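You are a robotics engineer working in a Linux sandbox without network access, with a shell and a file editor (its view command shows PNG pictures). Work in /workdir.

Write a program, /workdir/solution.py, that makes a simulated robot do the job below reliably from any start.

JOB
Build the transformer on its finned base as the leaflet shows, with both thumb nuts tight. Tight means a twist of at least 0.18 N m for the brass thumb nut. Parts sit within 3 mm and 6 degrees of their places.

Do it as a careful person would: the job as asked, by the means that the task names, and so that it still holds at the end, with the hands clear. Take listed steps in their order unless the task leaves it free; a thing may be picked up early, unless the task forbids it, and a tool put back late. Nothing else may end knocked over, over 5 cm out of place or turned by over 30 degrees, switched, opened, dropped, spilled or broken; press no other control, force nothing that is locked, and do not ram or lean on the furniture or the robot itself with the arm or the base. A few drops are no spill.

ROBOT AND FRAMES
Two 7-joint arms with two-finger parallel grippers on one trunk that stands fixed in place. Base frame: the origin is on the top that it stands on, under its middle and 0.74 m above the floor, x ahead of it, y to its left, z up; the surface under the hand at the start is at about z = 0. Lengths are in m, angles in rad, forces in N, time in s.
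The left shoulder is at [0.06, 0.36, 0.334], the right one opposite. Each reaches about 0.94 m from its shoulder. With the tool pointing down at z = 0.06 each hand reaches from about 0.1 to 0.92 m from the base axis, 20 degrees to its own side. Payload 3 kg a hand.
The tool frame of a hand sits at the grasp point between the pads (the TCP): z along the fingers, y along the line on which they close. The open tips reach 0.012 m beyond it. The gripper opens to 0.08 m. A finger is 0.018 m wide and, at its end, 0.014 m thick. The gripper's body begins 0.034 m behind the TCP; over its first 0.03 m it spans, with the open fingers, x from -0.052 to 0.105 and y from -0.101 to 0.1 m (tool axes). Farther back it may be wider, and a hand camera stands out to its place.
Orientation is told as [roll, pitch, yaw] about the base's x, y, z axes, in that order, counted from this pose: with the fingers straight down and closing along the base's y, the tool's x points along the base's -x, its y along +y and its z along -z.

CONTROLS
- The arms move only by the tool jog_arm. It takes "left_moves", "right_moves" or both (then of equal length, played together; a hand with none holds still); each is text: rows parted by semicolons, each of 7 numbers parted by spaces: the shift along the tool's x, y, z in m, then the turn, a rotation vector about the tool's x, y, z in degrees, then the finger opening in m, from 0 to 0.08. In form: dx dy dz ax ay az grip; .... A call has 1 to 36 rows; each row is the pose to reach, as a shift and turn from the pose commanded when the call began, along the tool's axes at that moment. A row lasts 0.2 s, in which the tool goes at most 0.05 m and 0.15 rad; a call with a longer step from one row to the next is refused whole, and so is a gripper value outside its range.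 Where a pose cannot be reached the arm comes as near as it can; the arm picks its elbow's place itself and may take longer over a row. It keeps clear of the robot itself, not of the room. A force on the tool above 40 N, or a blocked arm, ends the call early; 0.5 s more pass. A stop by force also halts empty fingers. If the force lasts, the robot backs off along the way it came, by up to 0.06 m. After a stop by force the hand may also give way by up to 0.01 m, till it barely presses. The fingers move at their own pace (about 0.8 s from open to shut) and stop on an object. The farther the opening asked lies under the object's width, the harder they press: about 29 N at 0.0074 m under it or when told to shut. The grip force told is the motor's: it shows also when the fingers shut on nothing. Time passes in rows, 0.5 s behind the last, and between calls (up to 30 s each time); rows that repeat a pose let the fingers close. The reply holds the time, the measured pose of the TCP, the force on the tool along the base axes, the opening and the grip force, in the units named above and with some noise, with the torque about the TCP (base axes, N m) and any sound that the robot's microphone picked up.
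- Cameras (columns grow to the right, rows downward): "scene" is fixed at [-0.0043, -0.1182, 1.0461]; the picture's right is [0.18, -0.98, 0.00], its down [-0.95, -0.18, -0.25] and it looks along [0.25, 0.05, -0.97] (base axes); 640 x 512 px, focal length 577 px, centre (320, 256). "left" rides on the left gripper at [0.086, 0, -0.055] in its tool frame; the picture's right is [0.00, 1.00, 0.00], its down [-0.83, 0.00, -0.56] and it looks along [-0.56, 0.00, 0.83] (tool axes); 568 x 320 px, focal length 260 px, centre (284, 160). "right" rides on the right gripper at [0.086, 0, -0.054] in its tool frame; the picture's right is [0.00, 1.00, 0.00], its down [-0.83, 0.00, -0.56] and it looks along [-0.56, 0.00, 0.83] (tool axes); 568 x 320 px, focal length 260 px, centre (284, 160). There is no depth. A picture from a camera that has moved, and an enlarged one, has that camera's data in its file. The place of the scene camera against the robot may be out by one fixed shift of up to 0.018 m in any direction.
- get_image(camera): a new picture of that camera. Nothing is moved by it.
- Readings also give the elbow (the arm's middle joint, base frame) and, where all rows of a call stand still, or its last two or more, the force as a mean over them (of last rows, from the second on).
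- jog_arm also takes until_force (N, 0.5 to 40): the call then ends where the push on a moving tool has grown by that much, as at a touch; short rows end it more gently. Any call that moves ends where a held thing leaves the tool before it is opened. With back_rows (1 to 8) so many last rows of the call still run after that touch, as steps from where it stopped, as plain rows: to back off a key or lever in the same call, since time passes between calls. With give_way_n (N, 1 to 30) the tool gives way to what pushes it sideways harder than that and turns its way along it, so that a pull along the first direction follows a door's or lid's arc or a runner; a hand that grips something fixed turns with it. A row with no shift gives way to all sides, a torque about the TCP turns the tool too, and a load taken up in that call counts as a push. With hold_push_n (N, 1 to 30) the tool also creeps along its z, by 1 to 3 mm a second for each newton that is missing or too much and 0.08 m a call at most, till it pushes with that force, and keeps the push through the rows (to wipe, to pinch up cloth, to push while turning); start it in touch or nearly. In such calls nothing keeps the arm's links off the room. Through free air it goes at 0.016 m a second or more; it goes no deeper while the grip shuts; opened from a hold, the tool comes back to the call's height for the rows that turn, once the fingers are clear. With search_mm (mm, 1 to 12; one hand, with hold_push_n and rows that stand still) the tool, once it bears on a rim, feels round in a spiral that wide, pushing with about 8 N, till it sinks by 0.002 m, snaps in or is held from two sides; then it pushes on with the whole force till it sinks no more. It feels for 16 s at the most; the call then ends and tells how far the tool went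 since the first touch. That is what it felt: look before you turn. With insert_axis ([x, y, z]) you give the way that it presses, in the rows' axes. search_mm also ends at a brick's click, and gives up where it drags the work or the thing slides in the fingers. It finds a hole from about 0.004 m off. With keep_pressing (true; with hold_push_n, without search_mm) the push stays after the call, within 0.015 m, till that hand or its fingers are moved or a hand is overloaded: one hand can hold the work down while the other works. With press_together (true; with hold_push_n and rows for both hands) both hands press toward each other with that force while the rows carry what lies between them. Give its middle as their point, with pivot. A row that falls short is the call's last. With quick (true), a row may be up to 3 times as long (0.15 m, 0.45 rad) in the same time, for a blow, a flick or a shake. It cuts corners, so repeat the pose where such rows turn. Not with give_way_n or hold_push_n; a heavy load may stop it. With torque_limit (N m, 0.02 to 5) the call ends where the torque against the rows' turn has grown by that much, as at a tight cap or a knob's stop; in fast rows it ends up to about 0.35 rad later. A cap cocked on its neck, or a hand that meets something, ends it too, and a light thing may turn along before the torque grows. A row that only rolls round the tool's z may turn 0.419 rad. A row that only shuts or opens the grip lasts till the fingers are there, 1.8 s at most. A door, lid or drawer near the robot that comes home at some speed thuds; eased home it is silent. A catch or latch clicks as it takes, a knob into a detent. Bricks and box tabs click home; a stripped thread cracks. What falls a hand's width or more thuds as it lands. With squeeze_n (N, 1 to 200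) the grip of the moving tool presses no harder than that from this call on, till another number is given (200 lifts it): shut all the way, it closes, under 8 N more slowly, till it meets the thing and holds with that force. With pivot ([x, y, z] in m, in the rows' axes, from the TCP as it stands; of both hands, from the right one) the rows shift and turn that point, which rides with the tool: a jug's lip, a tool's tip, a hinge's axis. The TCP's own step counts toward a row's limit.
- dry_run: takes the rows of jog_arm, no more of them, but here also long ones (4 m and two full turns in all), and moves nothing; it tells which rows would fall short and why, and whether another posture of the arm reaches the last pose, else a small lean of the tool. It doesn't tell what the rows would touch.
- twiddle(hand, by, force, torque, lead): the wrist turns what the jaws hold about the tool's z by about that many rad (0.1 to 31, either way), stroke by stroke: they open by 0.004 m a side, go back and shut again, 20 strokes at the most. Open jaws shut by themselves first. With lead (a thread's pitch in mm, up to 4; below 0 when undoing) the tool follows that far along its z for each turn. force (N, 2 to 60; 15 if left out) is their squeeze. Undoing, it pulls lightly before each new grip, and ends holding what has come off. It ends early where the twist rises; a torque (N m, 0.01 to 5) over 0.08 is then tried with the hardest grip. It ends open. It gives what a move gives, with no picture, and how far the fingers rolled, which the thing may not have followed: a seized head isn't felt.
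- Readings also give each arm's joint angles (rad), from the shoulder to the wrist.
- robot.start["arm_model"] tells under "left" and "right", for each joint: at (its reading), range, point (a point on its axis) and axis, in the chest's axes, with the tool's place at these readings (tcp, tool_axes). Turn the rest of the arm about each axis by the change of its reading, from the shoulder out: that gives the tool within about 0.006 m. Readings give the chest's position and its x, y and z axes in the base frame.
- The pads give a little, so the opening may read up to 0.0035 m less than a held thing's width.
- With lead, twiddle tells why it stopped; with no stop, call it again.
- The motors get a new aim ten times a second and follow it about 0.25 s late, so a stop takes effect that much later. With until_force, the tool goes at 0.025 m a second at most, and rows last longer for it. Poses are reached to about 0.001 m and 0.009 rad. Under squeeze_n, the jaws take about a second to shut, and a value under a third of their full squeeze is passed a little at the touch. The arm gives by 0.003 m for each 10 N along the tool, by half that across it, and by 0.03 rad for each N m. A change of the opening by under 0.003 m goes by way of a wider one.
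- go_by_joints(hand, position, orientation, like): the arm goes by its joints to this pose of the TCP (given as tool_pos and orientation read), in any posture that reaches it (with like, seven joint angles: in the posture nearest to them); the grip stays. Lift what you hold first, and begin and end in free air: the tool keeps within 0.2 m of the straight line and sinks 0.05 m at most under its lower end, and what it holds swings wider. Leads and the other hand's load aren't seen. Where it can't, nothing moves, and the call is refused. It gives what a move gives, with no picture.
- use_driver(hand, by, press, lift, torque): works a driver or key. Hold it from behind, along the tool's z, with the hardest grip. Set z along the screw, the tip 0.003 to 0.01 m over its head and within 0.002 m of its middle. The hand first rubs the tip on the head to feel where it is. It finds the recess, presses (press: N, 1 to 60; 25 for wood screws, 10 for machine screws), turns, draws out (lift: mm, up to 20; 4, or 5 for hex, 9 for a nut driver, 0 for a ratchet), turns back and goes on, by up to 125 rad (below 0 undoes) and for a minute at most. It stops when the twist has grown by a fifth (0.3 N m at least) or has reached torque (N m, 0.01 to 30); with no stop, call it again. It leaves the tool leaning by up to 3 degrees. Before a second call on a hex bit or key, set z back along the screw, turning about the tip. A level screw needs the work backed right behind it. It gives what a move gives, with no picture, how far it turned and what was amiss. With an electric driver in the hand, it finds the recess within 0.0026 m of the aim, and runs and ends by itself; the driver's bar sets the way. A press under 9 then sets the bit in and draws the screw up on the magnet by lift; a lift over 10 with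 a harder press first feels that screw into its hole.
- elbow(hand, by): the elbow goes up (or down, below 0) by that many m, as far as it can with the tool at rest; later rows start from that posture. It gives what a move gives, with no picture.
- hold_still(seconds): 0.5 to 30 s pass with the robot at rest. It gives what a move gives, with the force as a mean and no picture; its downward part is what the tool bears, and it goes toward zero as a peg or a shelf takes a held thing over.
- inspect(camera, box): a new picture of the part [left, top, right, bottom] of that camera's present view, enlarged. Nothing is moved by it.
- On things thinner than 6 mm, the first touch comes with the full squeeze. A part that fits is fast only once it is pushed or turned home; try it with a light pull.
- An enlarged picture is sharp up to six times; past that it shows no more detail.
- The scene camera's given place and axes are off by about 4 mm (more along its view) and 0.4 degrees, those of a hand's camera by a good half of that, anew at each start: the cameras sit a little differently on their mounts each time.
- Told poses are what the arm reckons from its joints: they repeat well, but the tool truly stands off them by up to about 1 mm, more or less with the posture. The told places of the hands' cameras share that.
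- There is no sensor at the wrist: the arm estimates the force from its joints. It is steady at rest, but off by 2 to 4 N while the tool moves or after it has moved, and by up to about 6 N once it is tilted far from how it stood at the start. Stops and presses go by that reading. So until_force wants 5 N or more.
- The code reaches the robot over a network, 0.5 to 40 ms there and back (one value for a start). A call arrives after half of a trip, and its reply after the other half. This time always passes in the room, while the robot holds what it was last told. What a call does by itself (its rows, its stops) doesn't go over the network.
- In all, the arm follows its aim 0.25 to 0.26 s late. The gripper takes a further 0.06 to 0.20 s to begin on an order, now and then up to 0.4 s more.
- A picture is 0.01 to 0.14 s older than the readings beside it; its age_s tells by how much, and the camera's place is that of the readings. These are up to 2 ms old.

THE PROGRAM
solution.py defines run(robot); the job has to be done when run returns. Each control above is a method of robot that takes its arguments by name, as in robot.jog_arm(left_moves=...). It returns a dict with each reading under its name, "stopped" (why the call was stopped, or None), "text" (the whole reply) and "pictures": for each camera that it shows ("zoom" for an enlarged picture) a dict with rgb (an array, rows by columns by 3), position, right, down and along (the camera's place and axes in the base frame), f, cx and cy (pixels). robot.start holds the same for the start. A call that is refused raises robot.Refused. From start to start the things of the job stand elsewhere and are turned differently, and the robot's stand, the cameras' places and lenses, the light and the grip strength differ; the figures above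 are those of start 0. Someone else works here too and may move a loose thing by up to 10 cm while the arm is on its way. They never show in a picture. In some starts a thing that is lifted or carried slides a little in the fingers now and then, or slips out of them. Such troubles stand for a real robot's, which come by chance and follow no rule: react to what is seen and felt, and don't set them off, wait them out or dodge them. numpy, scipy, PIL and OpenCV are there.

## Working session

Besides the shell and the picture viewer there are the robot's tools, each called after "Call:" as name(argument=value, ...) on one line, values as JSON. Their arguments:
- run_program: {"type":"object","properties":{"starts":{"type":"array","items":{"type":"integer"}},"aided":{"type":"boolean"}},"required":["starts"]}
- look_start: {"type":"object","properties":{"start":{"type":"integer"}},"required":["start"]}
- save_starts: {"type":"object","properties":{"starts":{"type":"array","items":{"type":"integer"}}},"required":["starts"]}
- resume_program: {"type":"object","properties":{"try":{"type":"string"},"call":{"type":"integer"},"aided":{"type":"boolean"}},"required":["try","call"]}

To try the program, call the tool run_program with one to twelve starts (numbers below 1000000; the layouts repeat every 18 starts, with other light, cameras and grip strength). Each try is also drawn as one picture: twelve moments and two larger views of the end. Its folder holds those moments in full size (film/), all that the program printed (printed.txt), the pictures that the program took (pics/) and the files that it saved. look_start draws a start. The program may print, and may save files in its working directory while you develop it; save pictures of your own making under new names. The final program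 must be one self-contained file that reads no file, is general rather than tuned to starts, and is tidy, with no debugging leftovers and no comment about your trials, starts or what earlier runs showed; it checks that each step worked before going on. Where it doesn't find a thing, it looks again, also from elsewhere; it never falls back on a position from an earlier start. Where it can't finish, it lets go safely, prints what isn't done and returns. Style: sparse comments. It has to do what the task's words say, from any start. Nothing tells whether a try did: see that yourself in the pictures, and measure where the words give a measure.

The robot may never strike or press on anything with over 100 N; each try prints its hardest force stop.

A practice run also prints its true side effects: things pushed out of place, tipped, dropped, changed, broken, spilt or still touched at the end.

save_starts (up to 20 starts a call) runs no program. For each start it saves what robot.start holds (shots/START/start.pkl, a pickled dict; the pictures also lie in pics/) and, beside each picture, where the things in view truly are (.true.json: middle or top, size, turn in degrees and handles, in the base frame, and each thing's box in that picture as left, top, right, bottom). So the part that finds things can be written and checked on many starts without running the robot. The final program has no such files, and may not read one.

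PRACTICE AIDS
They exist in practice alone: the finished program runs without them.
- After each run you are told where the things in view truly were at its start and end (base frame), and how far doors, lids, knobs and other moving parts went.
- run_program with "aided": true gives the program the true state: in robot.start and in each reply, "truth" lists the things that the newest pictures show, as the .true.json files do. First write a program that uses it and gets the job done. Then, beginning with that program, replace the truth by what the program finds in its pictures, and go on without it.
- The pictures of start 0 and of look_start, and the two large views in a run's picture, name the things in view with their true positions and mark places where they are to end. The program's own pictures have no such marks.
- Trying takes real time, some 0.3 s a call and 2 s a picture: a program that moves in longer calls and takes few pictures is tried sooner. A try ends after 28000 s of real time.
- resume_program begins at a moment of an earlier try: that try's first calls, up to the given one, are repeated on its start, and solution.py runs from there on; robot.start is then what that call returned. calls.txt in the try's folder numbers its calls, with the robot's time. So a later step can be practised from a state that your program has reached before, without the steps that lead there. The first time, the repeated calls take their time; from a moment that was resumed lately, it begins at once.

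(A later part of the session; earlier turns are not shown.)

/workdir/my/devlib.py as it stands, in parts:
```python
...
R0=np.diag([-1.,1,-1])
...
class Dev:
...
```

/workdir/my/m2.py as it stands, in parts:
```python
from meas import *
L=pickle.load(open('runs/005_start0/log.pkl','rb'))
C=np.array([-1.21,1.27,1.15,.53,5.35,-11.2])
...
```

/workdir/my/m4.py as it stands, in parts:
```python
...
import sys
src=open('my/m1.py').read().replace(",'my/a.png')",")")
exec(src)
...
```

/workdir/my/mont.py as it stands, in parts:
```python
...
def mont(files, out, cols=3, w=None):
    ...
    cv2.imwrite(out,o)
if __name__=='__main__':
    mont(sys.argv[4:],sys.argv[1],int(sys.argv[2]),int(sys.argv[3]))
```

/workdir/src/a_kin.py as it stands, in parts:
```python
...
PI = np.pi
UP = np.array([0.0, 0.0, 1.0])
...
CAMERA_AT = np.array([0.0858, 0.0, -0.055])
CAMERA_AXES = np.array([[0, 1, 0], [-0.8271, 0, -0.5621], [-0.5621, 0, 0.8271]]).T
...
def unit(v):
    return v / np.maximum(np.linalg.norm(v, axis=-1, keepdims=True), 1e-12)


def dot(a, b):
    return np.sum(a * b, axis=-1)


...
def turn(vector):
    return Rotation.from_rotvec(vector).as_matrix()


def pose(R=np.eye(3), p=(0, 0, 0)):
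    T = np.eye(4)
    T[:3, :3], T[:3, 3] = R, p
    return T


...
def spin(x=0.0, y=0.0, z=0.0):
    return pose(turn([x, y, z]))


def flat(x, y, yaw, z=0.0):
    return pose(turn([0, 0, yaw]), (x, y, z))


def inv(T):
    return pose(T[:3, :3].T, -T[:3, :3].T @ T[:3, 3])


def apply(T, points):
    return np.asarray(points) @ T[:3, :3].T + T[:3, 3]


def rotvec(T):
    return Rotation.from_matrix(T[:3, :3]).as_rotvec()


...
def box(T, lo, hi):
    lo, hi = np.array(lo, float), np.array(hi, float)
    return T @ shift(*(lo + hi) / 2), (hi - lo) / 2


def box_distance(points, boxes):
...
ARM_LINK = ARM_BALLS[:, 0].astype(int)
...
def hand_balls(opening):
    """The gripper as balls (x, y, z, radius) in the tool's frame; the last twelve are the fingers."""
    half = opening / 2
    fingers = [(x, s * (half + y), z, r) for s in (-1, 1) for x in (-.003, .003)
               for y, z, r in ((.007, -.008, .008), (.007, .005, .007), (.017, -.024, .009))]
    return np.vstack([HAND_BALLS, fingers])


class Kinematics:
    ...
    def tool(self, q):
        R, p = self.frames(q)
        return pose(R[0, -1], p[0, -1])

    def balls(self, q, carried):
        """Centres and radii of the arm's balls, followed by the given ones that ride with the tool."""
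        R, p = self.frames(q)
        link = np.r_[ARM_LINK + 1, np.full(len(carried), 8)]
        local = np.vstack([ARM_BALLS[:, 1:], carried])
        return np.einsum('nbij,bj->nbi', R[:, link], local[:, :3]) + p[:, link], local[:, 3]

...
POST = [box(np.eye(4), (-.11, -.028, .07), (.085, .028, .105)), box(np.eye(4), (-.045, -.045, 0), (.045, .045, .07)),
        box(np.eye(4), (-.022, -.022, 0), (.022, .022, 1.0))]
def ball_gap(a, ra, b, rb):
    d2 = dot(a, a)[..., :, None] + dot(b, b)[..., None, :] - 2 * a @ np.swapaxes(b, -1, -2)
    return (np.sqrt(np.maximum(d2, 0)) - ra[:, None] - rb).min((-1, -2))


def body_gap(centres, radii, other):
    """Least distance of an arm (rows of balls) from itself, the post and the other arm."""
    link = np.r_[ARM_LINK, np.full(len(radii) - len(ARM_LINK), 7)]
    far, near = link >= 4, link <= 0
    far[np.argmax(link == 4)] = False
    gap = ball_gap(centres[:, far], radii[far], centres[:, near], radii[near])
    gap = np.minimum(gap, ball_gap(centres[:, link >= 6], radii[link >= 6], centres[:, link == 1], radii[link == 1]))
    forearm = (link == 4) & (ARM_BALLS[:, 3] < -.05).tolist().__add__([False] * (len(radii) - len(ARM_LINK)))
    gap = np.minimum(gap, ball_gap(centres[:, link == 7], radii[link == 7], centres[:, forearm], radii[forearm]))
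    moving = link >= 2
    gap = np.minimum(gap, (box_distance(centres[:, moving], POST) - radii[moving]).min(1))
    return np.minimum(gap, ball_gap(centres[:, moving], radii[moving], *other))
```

```bash
cd /workdir; cat > my/k3.py <<'E'
import sys,pickle,re; sys.path.insert(0,'src')
from a_kin import *
st=pickle.load(open('shots/12/start.pkl','rb'))
K={s:Kinematics(st,s) for s in('left','right')}
B=pickle.load(open('runs/010_start12/bound.pkl','rb'))
for b in B:
    if not b['txt'] or b['kind']!='post': continue
    h=b['h']
    c,r=K[h].balls(b['q'],hand_balls(.04)); c=c[0]
    link=np.r_[ARM_LINK,np.full(len(r)-len(ARM_LINK),7)]
    D=np.linalg.norm(c[:,None]-c[None],axis=2)-r[:,None]-r; D[(link[:,None]-link[None])<3]=1
    i,j=np.unravel_index(D.argmin(),D.shape)
    P=np.hypot(c[:,0],c[:,1])-r; P[link<2]=1; k=P.argmin()
    Pb=box_distance(c,POST[:1])-r; kk=Pb.argmin()
    print('self %3d (%d/%d,%d/%d) axis %3d ball %d at %s | plate %d ball %d at %s'%(D.min()*1e3,link[i],i,link[j],j,P.min()*1e3,k,c[k].round(3),Pb.min()*1e3,kk,c[kk].round(3)),np.round(b['q'],1) if b['leg']==.01 else '')
E
python3 my/k3.py; grep -B3 -A1 REF runs/010_start12/printed.txt | cut -c1-100 | head -12
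```

```text
self  45 (4/27,1/12) axis  21 ball 56 at [ 0.003 -0.034  0.132] | plate -22 ball 69 at [0.058 0.014 0.083] 
self  51 (4/27,1/12) axis  18 ball 32 at [0.064 0.003 0.307] | plate -10 ball 39 at [ 0.073 -0.011  0.116] 
self  47 (7/50,4/29) axis  18 ball 32 at [ 0.04  -0.05   0.302] | plate -25 ball 60 at [0.062 0.007 0.087] 
self  36 (4/27,1/12) axis  21 ball 44 at [ 0.003 -0.048  0.148] | plate -9 ball 39 at [ 0.076 -0.027  0.117] 
self  46 (4/27,1/12) axis  16 ball 32 at [ 0.062 -0.01   0.309] | plate -9 ball 61 at [ 0.04  -0.025  0.072] 
self  40 (4/27,1/12) axis  17 ball 32 at [ 0.062 -0.011  0.312] | plate -9 ball 58 at [0.083 0.007 0.075] 
self  56 (7/50,4/28) axis   2 ball 32 at [0.038 0.029 0.296] | plate -16 ball 53 at [0.044 0.016 0.102] 
self  53 (7/44,4/29) axis  33 ball 49 at [0.034 0.049 0.136] | plate -22 ball 39 at [0.078 0.023 0.105] 
self  59 (7/50,4/28) axis  22 ball 35 at [ 0.015 -0.042  0.116] | plate -3 ball 35 at [ 0.015 -0.042  0.116] 
self  46 (4/27,1/12) axis  29 ball 43 at [ 0.042 -0.03   0.102] | plate -19 ball 43 at [ 0.042 -0.03   0.102] 
self  49 (7/50,4/29) axis  15 ball 32 at [0.062 0.003 0.312] | plate -12 ball 58 at [ 0.047 -0.02   0.075] 
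self  67 (7/50,4/28) axis  -7 ball 32 at [ 0.029 -0.026  0.288] | plate -21 ball 53 at [ 0.058 -0.006  0.097] 
self  40 (4/27,0/9) axis  22 ball 44 at [ 0.038 -0.031  0.152] | plate -22 ball 63 at [0.054 0.004 0.091] 
self  73 (7/55,4/29) axis   5 ball 32 at [0.052 0.002 0.295] | plate -19 ball 39 at [0.083 0.022 0.107] 
self  51 (7/50,4/29) axis  16 ball 44 at [0.024 0.035 0.126] | plate -4 ball 51 at [0.094 0.02  0.08 ] 
self  47 (7/50,4/29) axis  22 ball 44 at [ 0.047 -0.015  0.15 ] | plate -21 ball 63 at [0.07  0.016 0.089] 
self  61 (7/44,4/28) axis  22 ball 50 at [ 0.024 -0.042  0.138] | plate -19 ball 40 at [ 0.078 -0.03   0.107] 
self  62 (5/30,1/12) axis 118 ball 57 at [0.141 0.019 0.205] | plate 91 ball 57 at [0.141 0.019 0.205] [ 2.  -0.7 -1.2  3.  -1.1  0.8 -3.5]
self  50 (7/44,4/29) axis 124 ball 50 at [0.149 0.025 0.236] | plate 99 ball 43 at [0.154 0.018 0.205] [ 1.8 -0.5 -0.9  3.  -1.2  0.6 -1.6]
self  51 (5/30,1/12) axis 154 ball 50 at [0.176 0.04  0.268] | plate 125 ball 65 at [0.177 0.089 0.178] [ 2.  -1.1 -1.1  3.  -1.1  1.1 -1.3]
self  51 (5/30,1/12) axis 133 ball 57 at [0.151 0.039 0.269] | plate 148 ball 68 at [0.146 0.132 0.203] [ 2.  -1.4 -1.1  3.  -1.1  1.4 -3. ]
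self  73 (7/55,4/29) axis  16 ball 44 at [0.02  0.038 0.133] | plate -18 ball 51 at [0.08  0.001 0.086] 
own ["right hand out of reach, approached as far as the arm can: row 9 (row 9: the arm would meet th
right move [ 0.1347 -0.5985  0.1911] err mm [-0.3  0.2 -0.2] deg [-0.02 -0.42  0.  ] F [-1.9, 0.8, -
go dq 0.01 299.6 None
REF it found no way there; nothing moved
go dq 0.02 302.6 None
--
own ['right hand out of reach, approached as far as the arm can: row 12 (row 12: joint 5 at its end 
right move [ 0.1934 -0.5711  0.1917] err mm [0.  1.4 0.1] deg [-0.47  0.18  0.  ] F [-3.8, 3.0, -0.6
go dq 0.0 483.4 None
REF it found no way there; nothing moved
go dq 0.01 486.4 None
--
```

```bash
cd /workdir; python3 - <<'E'
s=open('src/a_kin.py').read()
a=s.index("def body_gap(")
s=s[:a]+'''def body_gap(centres, radii, other):
    """Spare distance of an arm (rows of balls) from itself, the post and the other arm."""
    link = np.r_[ARM_LINK, np.full(len(radii) - len(ARM_LINK), 7)]
    forearm = np.zeros(len(link), bool)
    forearm[np.flatnonzero(link == 4)[:3]] = True
    pairs = [(link >= 4, link == -1, .04), (link >= 4, link == 0, .03), (link >= 5, link == 1, .028),
             (link == 7, forearm, .025)]
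    gaps = [ball_gap(centres[:, a], radii[a], centres[:, b], radii[b]) - margin for a, b, margin in pairs]
    moving = link >= 1
    gaps.append((box_distance(centres[:, moving], POST) - radii[moving]).min(1) - .004)
    gaps.append(ball_gap(centres[:, moving], radii[moving], *other) - .047)
    return np.min(gaps, 0)
'''
open('src/a_kin.py','w').write(s)
E
cat > src/b_vis.py <<'E'


# ---------------------------------------------------------------- the parts

PLATE_TOP, FRAME_TOP, STUD_X, STUD_TOP, STUD_RADIUS = 0.026, 0.0327, 0.047, 0.109, 0.0028
CORE_HEIGHT, YOKE = 0.0325, 0.0099
NUT_HEIGHT, NUT_RADIUS, THREAD_MM = 0.016, 0.013, 1.0
EYE = np.eye(4)


def ring(outer, inner, z0, z1):
    (a, b), (c, d) = outer, inner
    return [((-a, -b, z0), (a, -d, z1)), ((-a, d, z0), (a, b, z1)), ((-a, -d, z0), (-c, d, z1)), ((c, -d, z0), (a, d, z1))]


class Shape:
    """A part as blocks, circles and rods, with its origin in the middle of its underside."""

    def __init__(self, blocks, hidden=(), circles=(), rods=(), chamfer=0.0, spacing=0.002):
        self.solids = [box(EYE, lo, hi) for lo, hi in list(blocks) + list(hidden)]
        self.rods = rods
        corners = np.array(list(blocks) + list(hidden)).reshape(-1, 3)
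        self.low, self.high = corners.min(0), corners.max(0)
        self.middle, self.size = (self.low + self.high) / 2, self.high - self.low
        rows = [self._block_edges(np.array(lo), np.array(hi), chamfer, spacing) for lo, hi in blocks]
        for x, z, radius, outward, face in circles:
            a = np.linspace(0, 2 * PI, int(max(20, 2 * PI * radius / spacing * 1.5)), endpoint=False)
            out = np.c_[np.cos(a), np.sin(a), 0 * a]
            rows.append(np.c_[out * radius + [x, 0, z], np.cross(UP, out), out * outward, out * 0 + UP * face, 0 * a])
        self.edges = np.vstack(rows)

    def _block_edges(self, lo, hi, chamfer, spacing):
        rows = []
        for along, i, j in ((0, 1, 2), (1, 0, 2), (2, 0, 1)):
            count = int((hi[along] - lo[along]) / spacing)
            for si, sj in ((-1, -1), (-1, 1), (1, -1), (1, 1)):
                p = np.tile(np.where([si * (k == i) + sj * (k == j) > 0 for k in range(3)], hi, lo), (count, 1))
                p[:, along] = np.linspace(lo[along], hi[along], 2 * count + 1)[1::2]
                t, n1, n2 = np.eye(3)[along], si * np.eye(3)[i], sj * np.eye(3)[j]
                free = np.ones(count, bool)
                for side in (n1 - n2, n2 - n1):
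                    free &= box_distance(p + 2e-4 * side, self.solids) > 0
                rows.append(np.c_[p, np.tile(np.r_[t, n1, n2, chamfer * (along != 2)], (count, 1))][free])
        return np.vstack(rows)

    def outline(self, eye):
        """Points and directions of the edges that face an eye given in the part's own frame."""
        p, t, n1, n2, chamfer = np.split(self.edges, [3, 6, 9, 12], axis=1)
        a, b = dot(eye - p, n1)[:, None], dot(eye - p, n2)[:, None]
        on_second = np.where((a > 0) & (b > 0), True, (a > 0) == (a + b > 0))
        p = p - chamfer * np.where(on_second, n1, n2)
        facing = ((a > 0) | (b > 0))[:, 0]
        points, directions = [p[facing]], [t[facing]]
        for x, radius, z0, z1 in self.rods:
            offset = (eye - [x, 0, 0]) * [1, 1, 0]
            k = min(radius / max(np.linalg.norm(offset), 1e-6), 1.0)
            z = np.arange(z0, z1, .002)[:, None] * UP
            for side in (-1, 1):
                points.append(z + [x, 0, 0] + radius * (k * unit(offset) + side * np.sqrt(1 - k * k) * np.cross(UP, unit(offset))))
                directions.append(z * 0 + UP)
        return np.vstack(points), np.vstack(directions)

    def boxes(self, T):
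        return [(T @ S, half) for S, half in self.solids]


def coil_shape(height):
    flange, hole, thick = (.0215, .026), (.0103, .014), .0012
    return Shape(ring(flange, hole, height - thick, height) + ring(flange, hole, 0, thick),
                 ring((.0205, .025), hole, thick, height - thick))


CORE = Shape([((-.0325, -.0135, 0), (.0325, .0135, YOKE))]
             + [((x0, -.0135, YOKE), (x1, .0135, CORE_HEIGHT)) for x0, x1 in ((-.0325, -.0225), (-.0098, .0098), (.0225, .0325))],
             chamfer=.0008)
YELLOW, BLUE = coil_shape(.017), coil_shape(.027)
BAR = Shape([((-.059, -.01, 0), (.059, .01, .01))], chamfer=.0003,
            circles=[(s * STUD_X, z, .0035, -1, face) for s in (-1, 1) for z, face in ((0, -1), (.01, 1))])
NUT = Shape([], [((-.009, -.009, .0055), (.009, .009, NUT_HEIGHT)), ((-.013, -.004, .0055), (.013, .004, .0145)),
                 ((-.004, -.013, .0055), (.004, .013, .0145)), ((-.005, -.005, 0), (.005, .005, .0055))],
            circles=[(0, NUT_HEIGHT, .0118, 0, 1), (0, NUT_HEIGHT, .0032, 0, 1), (0, 0, .0032, 0, -1)],
            rods=[(0, NUT_RADIUS, .007, .015)], spacing=.0015)
BASE = Shape([((-.069, -.044, PLATE_TOP - 1e-4), (.069, .044, PLATE_TOP))] + ring((.036, .017), (.0329, .0139), PLATE_TOP, FRAME_TOP),
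             [((-.069, -.044, 0), (.069, .044, PLATE_TOP - 1e-4))]
             + [((s * STUD_X - .0019, -.0019, PLATE_TOP), (s * STUD_X + .0019, .0019, STUD_TOP)) for s in (-1, 1)],
             rods=[(s * STUD_X, STUD_RADIUS, .036, .092) for s in (-1, 1)], spacing=.003)
BASE.edges = np.vstack([
    BASE.edges[np.abs(BASE.edges[:, 0]).clip(.04) + np.abs(BASE.edges[:, 1]).clip(.02) > .0601],
    [e for lo, hi, z, s in (((-.036, -.017), (.036, .017), FRAME_TOP, 1), ((-.036, -.017), (.036, .017), PLATE_TOP, 1),
                            ((-.0329, -.0139), (.0329, .0139), PLATE_TOP, -1))
     for e in Shape([((*lo, z - 1e-4), (*hi, z))]).edges if e[11] > 0]])


# ---------------------------------------------------------------- vision

def finger_boxes(T, opening):
    half = opening / 2
    spans = (((-.0105, half - .001, -.01), (.0105, half + .0155, .0135)), ((-.012, half + .002, -.04), (.012, half + .028, -.006)))
    return [box(T @ spin(z=a), lo, hi) for a in (0, PI) for lo, hi in spans]


def blocked(points, eye, boxes):
    hit = np.zeros(len(points), bool)
    for T, half in boxes:
        p = (points - T[:3, 3]) @ T[:3, :3]
        d = (eye - T[:3, 3]) @ T[:3, :3] - p
        d[np.abs(d) < 1e-12] = 1e-12
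        half = np.maximum(half - 1.5e-4, 0)
        a, b = (-half - p) / d, (half - p) / d
        enter, leave = np.minimum(a, b).max(1), np.maximum(a, b).min(1)
        hit |= (leave > np.maximum(enter, .0015 / np.linalg.norm(d, axis=1))) & (enter < 1)
    return hit


class View:
    """A picture with the pose of the tool that carries its camera (or of a fixed camera) and that camera's mount."""

    def __init__(self, picture, holder, mount=EYE, screens=()):
        self.rgb = picture['rgb']
        self.image = cv2.GaussianBlur(self.rgb.astype(np.float32), (0, 0), .7)
        self.f, self.centre = picture['f'], np.array([picture['cx'], picture['cy']]) - .5
        self.holder, self.camera, self.screens = holder, holder @ mount, list(screens)
        self.limit = np.array(self.rgb.shape[1::-1]) - 1

    @property
    def eye(self):
        return self.camera[:3, 3]

    def project(self, points, camera=None):
        camera = self.camera if camera is None else camera
        q = (points - camera[:3, 3]) @ camera[:3, :3]
        return self.centre + self.f * q[..., :2] / np.maximum(q[..., 2:], 1e-3)

    def inside(self, uv, border=2):
        return ((uv > border) & (uv < self.limit - border)).all(-1)

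    def ground(self, uv, z):
        """Where the rays through pixels meet the level z."""
        q = (np.asarray(uv) - self.centre) / self.f
        rays = np.concatenate([q, np.ones_like(q[..., :1])], -1) @ self.camera[:3, :3].T
        return self.eye + rays * (z - self.eye[2]) / np.minimum(rays[..., 2:], -1e-3)

    def pixels_per_m(self, point):
        return self.f / max((point - self.eye) @ self.camera[:3, 2], .02)

    def edges(self, shape, T, screens=()):
        """The part's edge points that this view shows: own coordinates, pixels and normals."""
        p, t = shape.outline(apply(inv(T), self.eye))
        world = apply(T, p)
        uv = self.project(world)
        along = self.project(apply(T, p + 1e-4 * t)) - uv
        keep = self.inside(uv) & (np.linalg.norm(along, axis=1) > 2.5e-5 * self.pixels_per_m(T[:3, 3]))
        keep[keep] = ~blocked(world[keep], self.eye, shape.boxes(T) + list(screens) + self.screens)
        along = unit(along[keep])
        return p[keep], uv[keep], np.c_[-along[:, 1], along[:, 0]]

    def find_edges(self, uv, normals, reach):
        """Offsets along the normals to the likeliest edge within reach (pixels), and its strength."""
        step = max(.5, reach / 14)
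        image = self.image if step <= .7 else cv2.GaussianBlur(self.image, (0, 0), step * .8)
        s = np.arange(-np.ceil(reach / step) - 2, np.ceil(reach / step) + 2.5) * step
        profile = 0
        for k in (-3, 0, 3):
            g = (uv + k * step * normals[:, ::-1] * [1, -1])[:, None] + s[:, None] * normals[:, None]
            profile = profile + cv2.remap(image, g.astype(np.float32), None, cv2.INTER_LINEAR, borderMode=cv2.BORDER_REPLICATE) / 3
        slope = np.linalg.norm(profile[:, 2:] - profile[:, :-2], axis=2)
        slope *= np.sqrt(120 / (profile[:, 1:-1].mean(2) + 20))
        middle, s = slope[:, 1:-1], s[2:-2]
        peak = (middle >= slope[:, :-2]) & (middle > slope[:, 2:])
        merit = peak * (np.minimum(middle, 22) + .08 * middle) * np.exp(-.5 * (s / (.7 * reach)) ** 2)
        i, k = np.arange(len(uv)), merit.argmax(1)
        a, b, c = slope[i, k], slope[i, k + 1], slope[i, k + 2]
        return s[k] + step * np.clip(.5 * (a - c) / np.minimum(a - 2 * b + c, -1e-6), -1, 1), b * (merit.max(1) > 0)


def nudge(T, d, centre=np.zeros(3)):
    """The pose shifted by d[:3] and turned by d[3:] about a point, all in its own axes."""
    R = turn(d[3:6])
    return T @ pose(R, d[:3] + centre - R @ centre)


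def fit(views, shape, T, spread, screens=(), reach=.003, mount_spread=None, prior=None):
    """Fits a part's pose, and optionally the camera's mount, to the edges in some views.

    spread holds how far the pose may be from the prior, along and about the part's own axes.
    Returns the pose, the share of the edge points that the pictures bear out, and the mount's change.
    """
    prior = T if prior is None else prior
    change = inv(prior) @ T
    x = np.r_[apply(change, shape.middle) - shape.middle, rotvec(change), np.zeros(6)]
    spread = np.r_[spread, [] if mount_spread is None else mount_spread]
    free = len(spread)
    cameras = [v.camera for v in views]
    share = 0.0
    for scale in (1, .7, .45, .3, .2, .12, .1):
        data, agree = [], []
        for view, camera in zip(views, cameras):
            view.camera = nudge(camera, x[6:])
            p, uv, normals = view.edges(shape, nudge(prior, x, shape.middle), screens)
            if len(p) < 12:
                continue
            density = view.pixels_per_m(T[:3, 3])
            span = max(2.0, max(scale * reach, .0004) * density)
            offset, strength = view.find_edges(uv, normals, span)
            weight = np.clip((strength - 3) / 12, 0, 1) * min(1, 60 / len(p))
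            data.append((view, camera, p, uv + offset[:, None] * normals, normals, weight, max(.35, span / 5)))
            agree.append((strength > 4.5) & (np.abs(offset) < max(.9, .0003 * density)))
        if not data:
            break
        share = np.concatenate(agree).mean()

        def misses(y):
            P = nudge(prior, y, shape.middle)
            return np.concatenate([dot(v.project(apply(P, p), nudge(c, y[6:])) - uv, n) / s for v, c, p, uv, n, _, s in data])

        weight = np.concatenate([d[5] for d in data])
        r = misses(x)
        J = np.array([misses(x + 1e-6 * e) - r for e in np.eye(12)[:free]]).T / 1e-6
        step = np.zeros(free)
        for _ in range(4):
            w = weight / (1 + (r + J @ step) ** 2)
            step = -np.linalg.solve(J.T @ (w[:, None] * J) + np.diag(spread ** -2.0), J.T @ (w * r) + x[:free] / spread ** 2)
        x[:free] += step
    for view, camera in zip(views, cameras):
        view.camera = camera
    return nudge(prior, x, shape.middle), share, nudge(EYE, x[6:])
E
cat > my/v1.py <<'E'
import sys,pickle,time
exec(open('src/a_kin.py').read()+open('src/b_vis.py').read())
sys.path.insert(0,'my'); from mont import mont
def mkview(e,mount):
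    p=e['pic']; R=np.c_[p['right'],p['down'],p['along']]@CAMERA_AXES.T; R=Rotation.from_matrix(R).as_matrix()
    T=pose(R,e['pose'][0]); return View(p,T,mount,finger_boxes(T,e['width']))
def overlay(v,items,screens=(),k=1.5):
    im=cv2.resize(v.rgb[:,:,::-1],None,fx=k,fy=k,interpolation=cv2.INTER_CUBIC)
    for shape,T in items:
        p,uv,n=v.edges(shape,T,screens)
        if not len(p): continue
        off,st=v.find_edges(uv,n,3)
        for (a,b),o,s in zip((uv+.5)*k-.5,off,st): cv2.circle(im,(int(a*16),int(b*16)),14,(255,0,255) if abs(o)<1 and s>4.5 else (0,0,255),-1,cv2.LINE_AA,4)
    return im
M0=pose(Rotation.from_matrix(CAMERA_AXES).as_matrix(),CAMERA_AT)
def show(T): return (T[:3,3]*1e3).round(2),np.degrees(Rotation.from_matrix(T[:3,:3]).as_euler('xyz')).round(2)
if __name__=='__main__':
    L=pickle.load(open('runs/005_start0/log.pkl','rb'))
    t=time.time()
    for idx in ((1,3,5,6),(1,2,3,4,5,6,7),(2,4,7)):
        V=[mkview(L[i],M0) for i in idx]
        T,sh,dm=fit(V,BASE,flat(.261,-.126,np.radians(179)),[.01,.01,.0007,.001,.001,.1],mount_spread=[.003]*3+[.005]*3,reach=.005)
        print(show(T),sh,show(dm),show(M0@dm),time.time()-t)
        if len(idx)==7: M=M0@dm; TB=T
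    ims=[overlay(mkview(L[2],M),[(BASE,TB)])]
    for i in range(1,8): T,sh,_=fit([mkview(L[i],M)],BASE,TB,[.01,.01,.01,.05,.05,.1]); print(i,show(T),round(sh,2))
    for i in (8,9,10):
        T,sh,_=fit([mkview(L[i],M)],CORE,flat(.315,-.271,np.radians(-103),.0325)@spin(x=PI),[.01,.01,.01,.003,.003,.1]); print(i,show(T),round(sh,2))
    ims.append(overlay(mkview(L[10],M),[(CORE,T)]))
    for i in (14,15,16):
        T,sh,_=fit([mkview(L[i],M)],BLUE,flat(.245,-.03,np.radians(-80)),[.01,.01,.01,.003,.003,.1]); print(i,show(T),round(sh,2))
    ims.append(overlay(mkview(L[16],M),[(BLUE,T)]))
    T,sh,_=fit([mkview(L[19],M0)],CORE,flat(.247,.163,np.radians(107)),[.01,.01,.01,.01,.01,.1]); print(i,show(T),round(sh,2))
    ims.append(overlay(mkview(L[19],M0),[(CORE,T)]))
    mont(ims,'my/a.png',2)
E
python3 my/v1.py
```

```text
(array([ 261.22, -125.36,   -0.51]), array([-4.0000e-02,  1.0000e-02,  1.7928e+02])) 0.9551391254968767 (array([-1.24,  0.27,  1.57]), array([-0.16,  0.33, -0.55])) (array([ 84.7 ,  -1.24, -53.86]), array([-3.435e+01, -4.000e-02,  8.936e+01])) 0.24431991577148438
(array([ 261.24, -125.39,    0.3 ]), array([-2.0000e-02,  0.0000e+00,  1.7924e+02])) 0.9283419023136247 (array([-0.95,  1.18,  0.93]), array([-0.06,  0.25, -0.57])) (array([ 84.3 ,  -0.95, -54.89]), array([-34.26,  -0.11,  89.39])) 0.5766878128051758
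(array([ 261.19, -125.46,    0.72]), array([-1.0000e-02, -0.0000e+00,  1.7862e+02])) 0.9430051813471503 (array([0.41, 1.09, 0.77]), array([-0.11, -0.09, -0.03])) (array([ 84.46,   0.41, -54.97]), array([-3.431e+01, -9.000e-02,  9.003e+01])) 0.6595797538757324
1 (array([ 261.02, -125.4 ,    0.5 ]), array([ 2.0000e-02, -2.3000e-01,  1.7928e+02])) 0.98
2 (array([ 261.21, -125.51,    0.57]), array([-2.0000e-02, -5.0000e-02,  1.7929e+02])) 0.95
3 (array([ 261.39, -125.36,    0.53]), array([-4.0000e-02,  3.0000e-02,  1.7921e+02])) 1.0
4 (array([ 261.36, -125.41,    0.6 ]), array([-4.0000e-02,  8.0000e-02,  1.7919e+02])) 0.97
5 (array([ 261.41, -125.36,    0.49]), array([-2.0000e-02,  1.8000e-01,  1.7924e+02])) 0.94
6 (array([ 261.24, -125.59,    0.33]), array([-1.0000e-01,  1.7000e-01,  1.7913e+02])) 0.96
7 (array([ 261.03, -125.66,    0.51]), array([ 1.4000e-01, -2.0000e-01,  1.7918e+02])) 0.9
8 (array([ 315.53, -270.54,   32.36]), array([ 1.7976e+02,  1.4000e-01, -1.0210e+02])) 0.98
9 (array([ 315.33, -270.55,   32.15]), array([ 179.95,    0.23, -102.1 ])) 1.0
10 (array([ 315.13, -270.7 ,   31.97]), array([-1.7989e+02, -1.4000e-01, -1.0208e+02])) 0.92
14 (array([244.49, -30.  ,   0.61]), array([ -0.08,   0.11, -79.2 ])) 0.81
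15 (array([244.59, -29.38,   0.75]), array([ 2.400e-01, -2.000e-02, -7.926e+01])) 0.93
16 (array([245.1 , -28.99,   0.41]), array([ 2.000e-02, -9.000e-02, -7.923e+01])) 0.87
16 (array([247.83, 161.72,   5.52]), array([ -0.25,  -0.2 , 106.88])) 0.93
```

View /workdir/my/a.png

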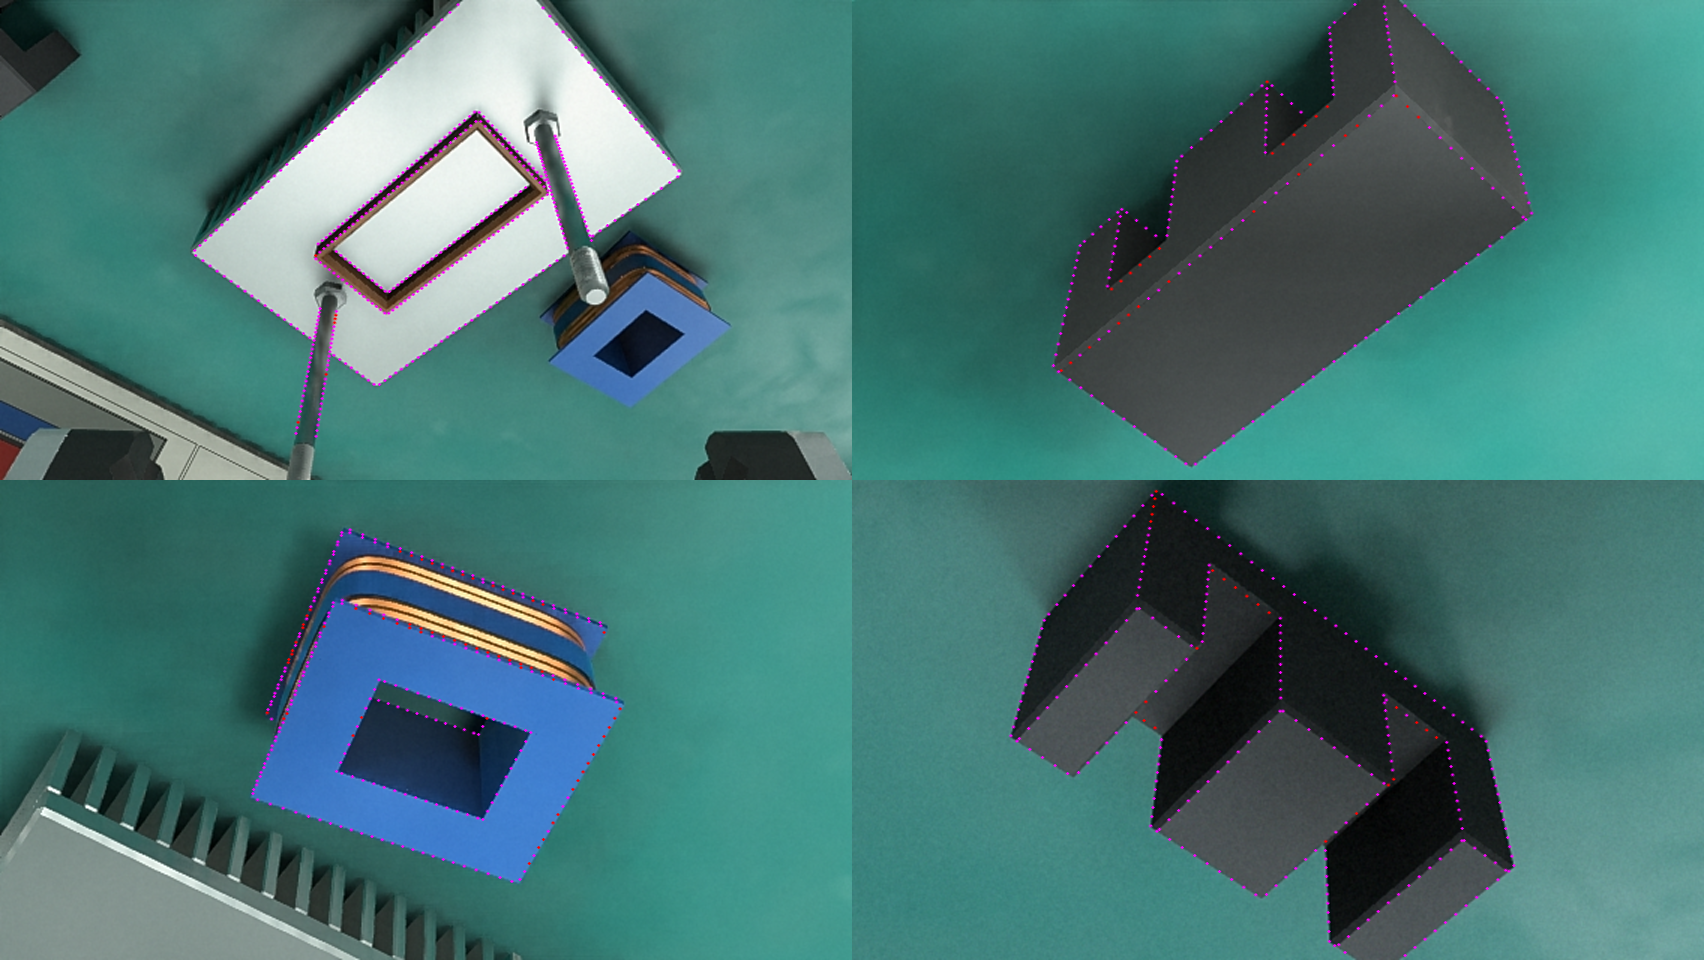

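```bash
cd /workdir; cat src/a_kin.py my/devlib.py > solution.py; cat >> solution.py <<'E'
def run(robot):
    d=Dev(robot); st=robot.start
    K={s:Kinematics(st,s) for s in('left','right')}
    q=np.array([1.3,.2,-.5,1.9,.9,.9,-2.2]); h='right'
    T=K[h].tool(q); e=Rot.from_matrix(T[:3,:3]@R0).as_euler('xyz')
    print(st[h+'_joint angles'],T)
    d.r=robot.go_by_joints(hand=h,position=T[:3,3].tolist(),orientation=e.tolist(),like=list(map(float,q)))
    print(d.r['text'])
E
python3 - <<'E'
import pickle,numpy as np
exec(open('/workdir/src/a_kin.py').read())
st=pickle.load(open('/workdir/shots/8/start.pkl','rb')); k=Kinematics(st,'right')
q0=np.array(st['right_joint angles']); q=np.array([1.3,.2,-.5,1.9,.9,.9,-2.2])
for t in np.linspace(0,1,6): print(k.tool(q0+t*(q-q0))[:3,3].round(3))
E
```

```text
[ 0.632 -0.049  0.327]
[0.595 0.009 0.325]
[0.557 0.06  0.328]
[0.519 0.104 0.335]
[0.483 0.141 0.344]
[0.448 0.172 0.355]
```

```bash
cd /workdir; sed -i 's/q=np.array(\[1.3,.2,-.5,1.9,.9,.9,-2.2\])/q=np.array([.75,.2,.3,1.9,.9,1.2,-3.2])/' solution.py
```

```text
(no output)
```

Call:
run_program(starts=[6], aided=true)

```text
start 6: the program ran to its end; ended at 6 s after 1 calls; force stops 0; side effects: none; picture: runs/011_start6/film.png
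truly, at the start (base frame, m): transformer base middle [0.259, 0.139, 0.055], turned -84.0 degrees; ferrite core middle [0.349, -0.004, 0.016], turned 116.0 degrees; wound coil middle [0.148, 0.137, 0.009], turned 117.0 degrees; wound coil middle [0.126, 0.231, 0.014], turned -68.0 degrees; ferrite core middle [0.307, -0.179, 0.016], turned -90.0 degrees; clamp bar middle [0.137, -0.158, 0.005], turned 87.0 degrees; brass thumb nut middle [0.262, -0.013, 0.008], turned 81.0 degrees; brass thumb nut middle [0.379, -0.263, 0.008], turned 130.0 degrees; leaflet middle [0.508, 0.027, 0.133], turned -89.0 degrees
truly, at the end (base frame, m): transformer base middle [0.259, 0.139, 0.055], turned -84.0 degrees; ferrite core middle [0.349, -0.004, 0.016], turned 116.0 degrees; wound coil middle [0.148, 0.137, 0.009], turned 117.0 degrees; wound coil middle [0.126, 0.231, 0.014], turned -68.0 degrees; ferrite core middle [0.307, -0.179, 0.016], turned -90.0 degrees; clamp bar middle [0.137, -0.158, 0.005], turned 87.0 degrees; brass thumb nut middle [0.262, -0.013, 0.008], turned 81.0 degrees; brass thumb nut middle [0.379, -0.263, 0.008], turned 130.0 degrees; leaflet middle [0.508, 0.027, 0.133], turned -89.0 degrees
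[0.349, -0.021, 0.087, 2.145, 0.003, 1.016, 0.435] [[ 0.67489151  0.34627638 -0.65162421  0.25396256]
 [ 0.69707956 -0.58886638  0.40904336  0.22320649]
 [-0.24207754 -0.73029381 -0.63880312  0.35150755]
 [ 0.          0.          0.          1.        ]]
time: 5.6
left_tool_pos: [0.6141, 0.331, 0.2584]
left_orientation: [0.0, 0.0, 0.0]
left_force: [1.2, 1.0, -1.0]
left_wrist_torque: [-0.1, 0.14, -0.03]
left_gripper_width: 0.0799
left_finger_force: 0.0
left_joint angles: [0.051, 0.105, 0.002, 2.138, 0.0, 0.899, 0.052]
left_elbow: [0.1751, 0.3539, 0.64]
right_tool_pos: [0.2536, 0.2232, 0.352]
right_orientation: [-0.853, -0.241, -2.342]
right_force: [0.8, -1.4, 0.8]
right_wrist_torque: [-0.03, 0.1, -0.1]
right_gripper_width: 0.0799
right_finger_force: 0.0
right_joint angles: [0.691, 0.201, 0.365, 1.906, 0.892, 1.187, -3.197]
right_elbow: [0.1479, -0.249, 0.628]
chest position: [0.0, -0.0, 0.3339]
chest axes: [[1.0, 0.0, 0.0], [0.0, 1.0, 0.0], [0.0, 0.0, 1.0]]
```

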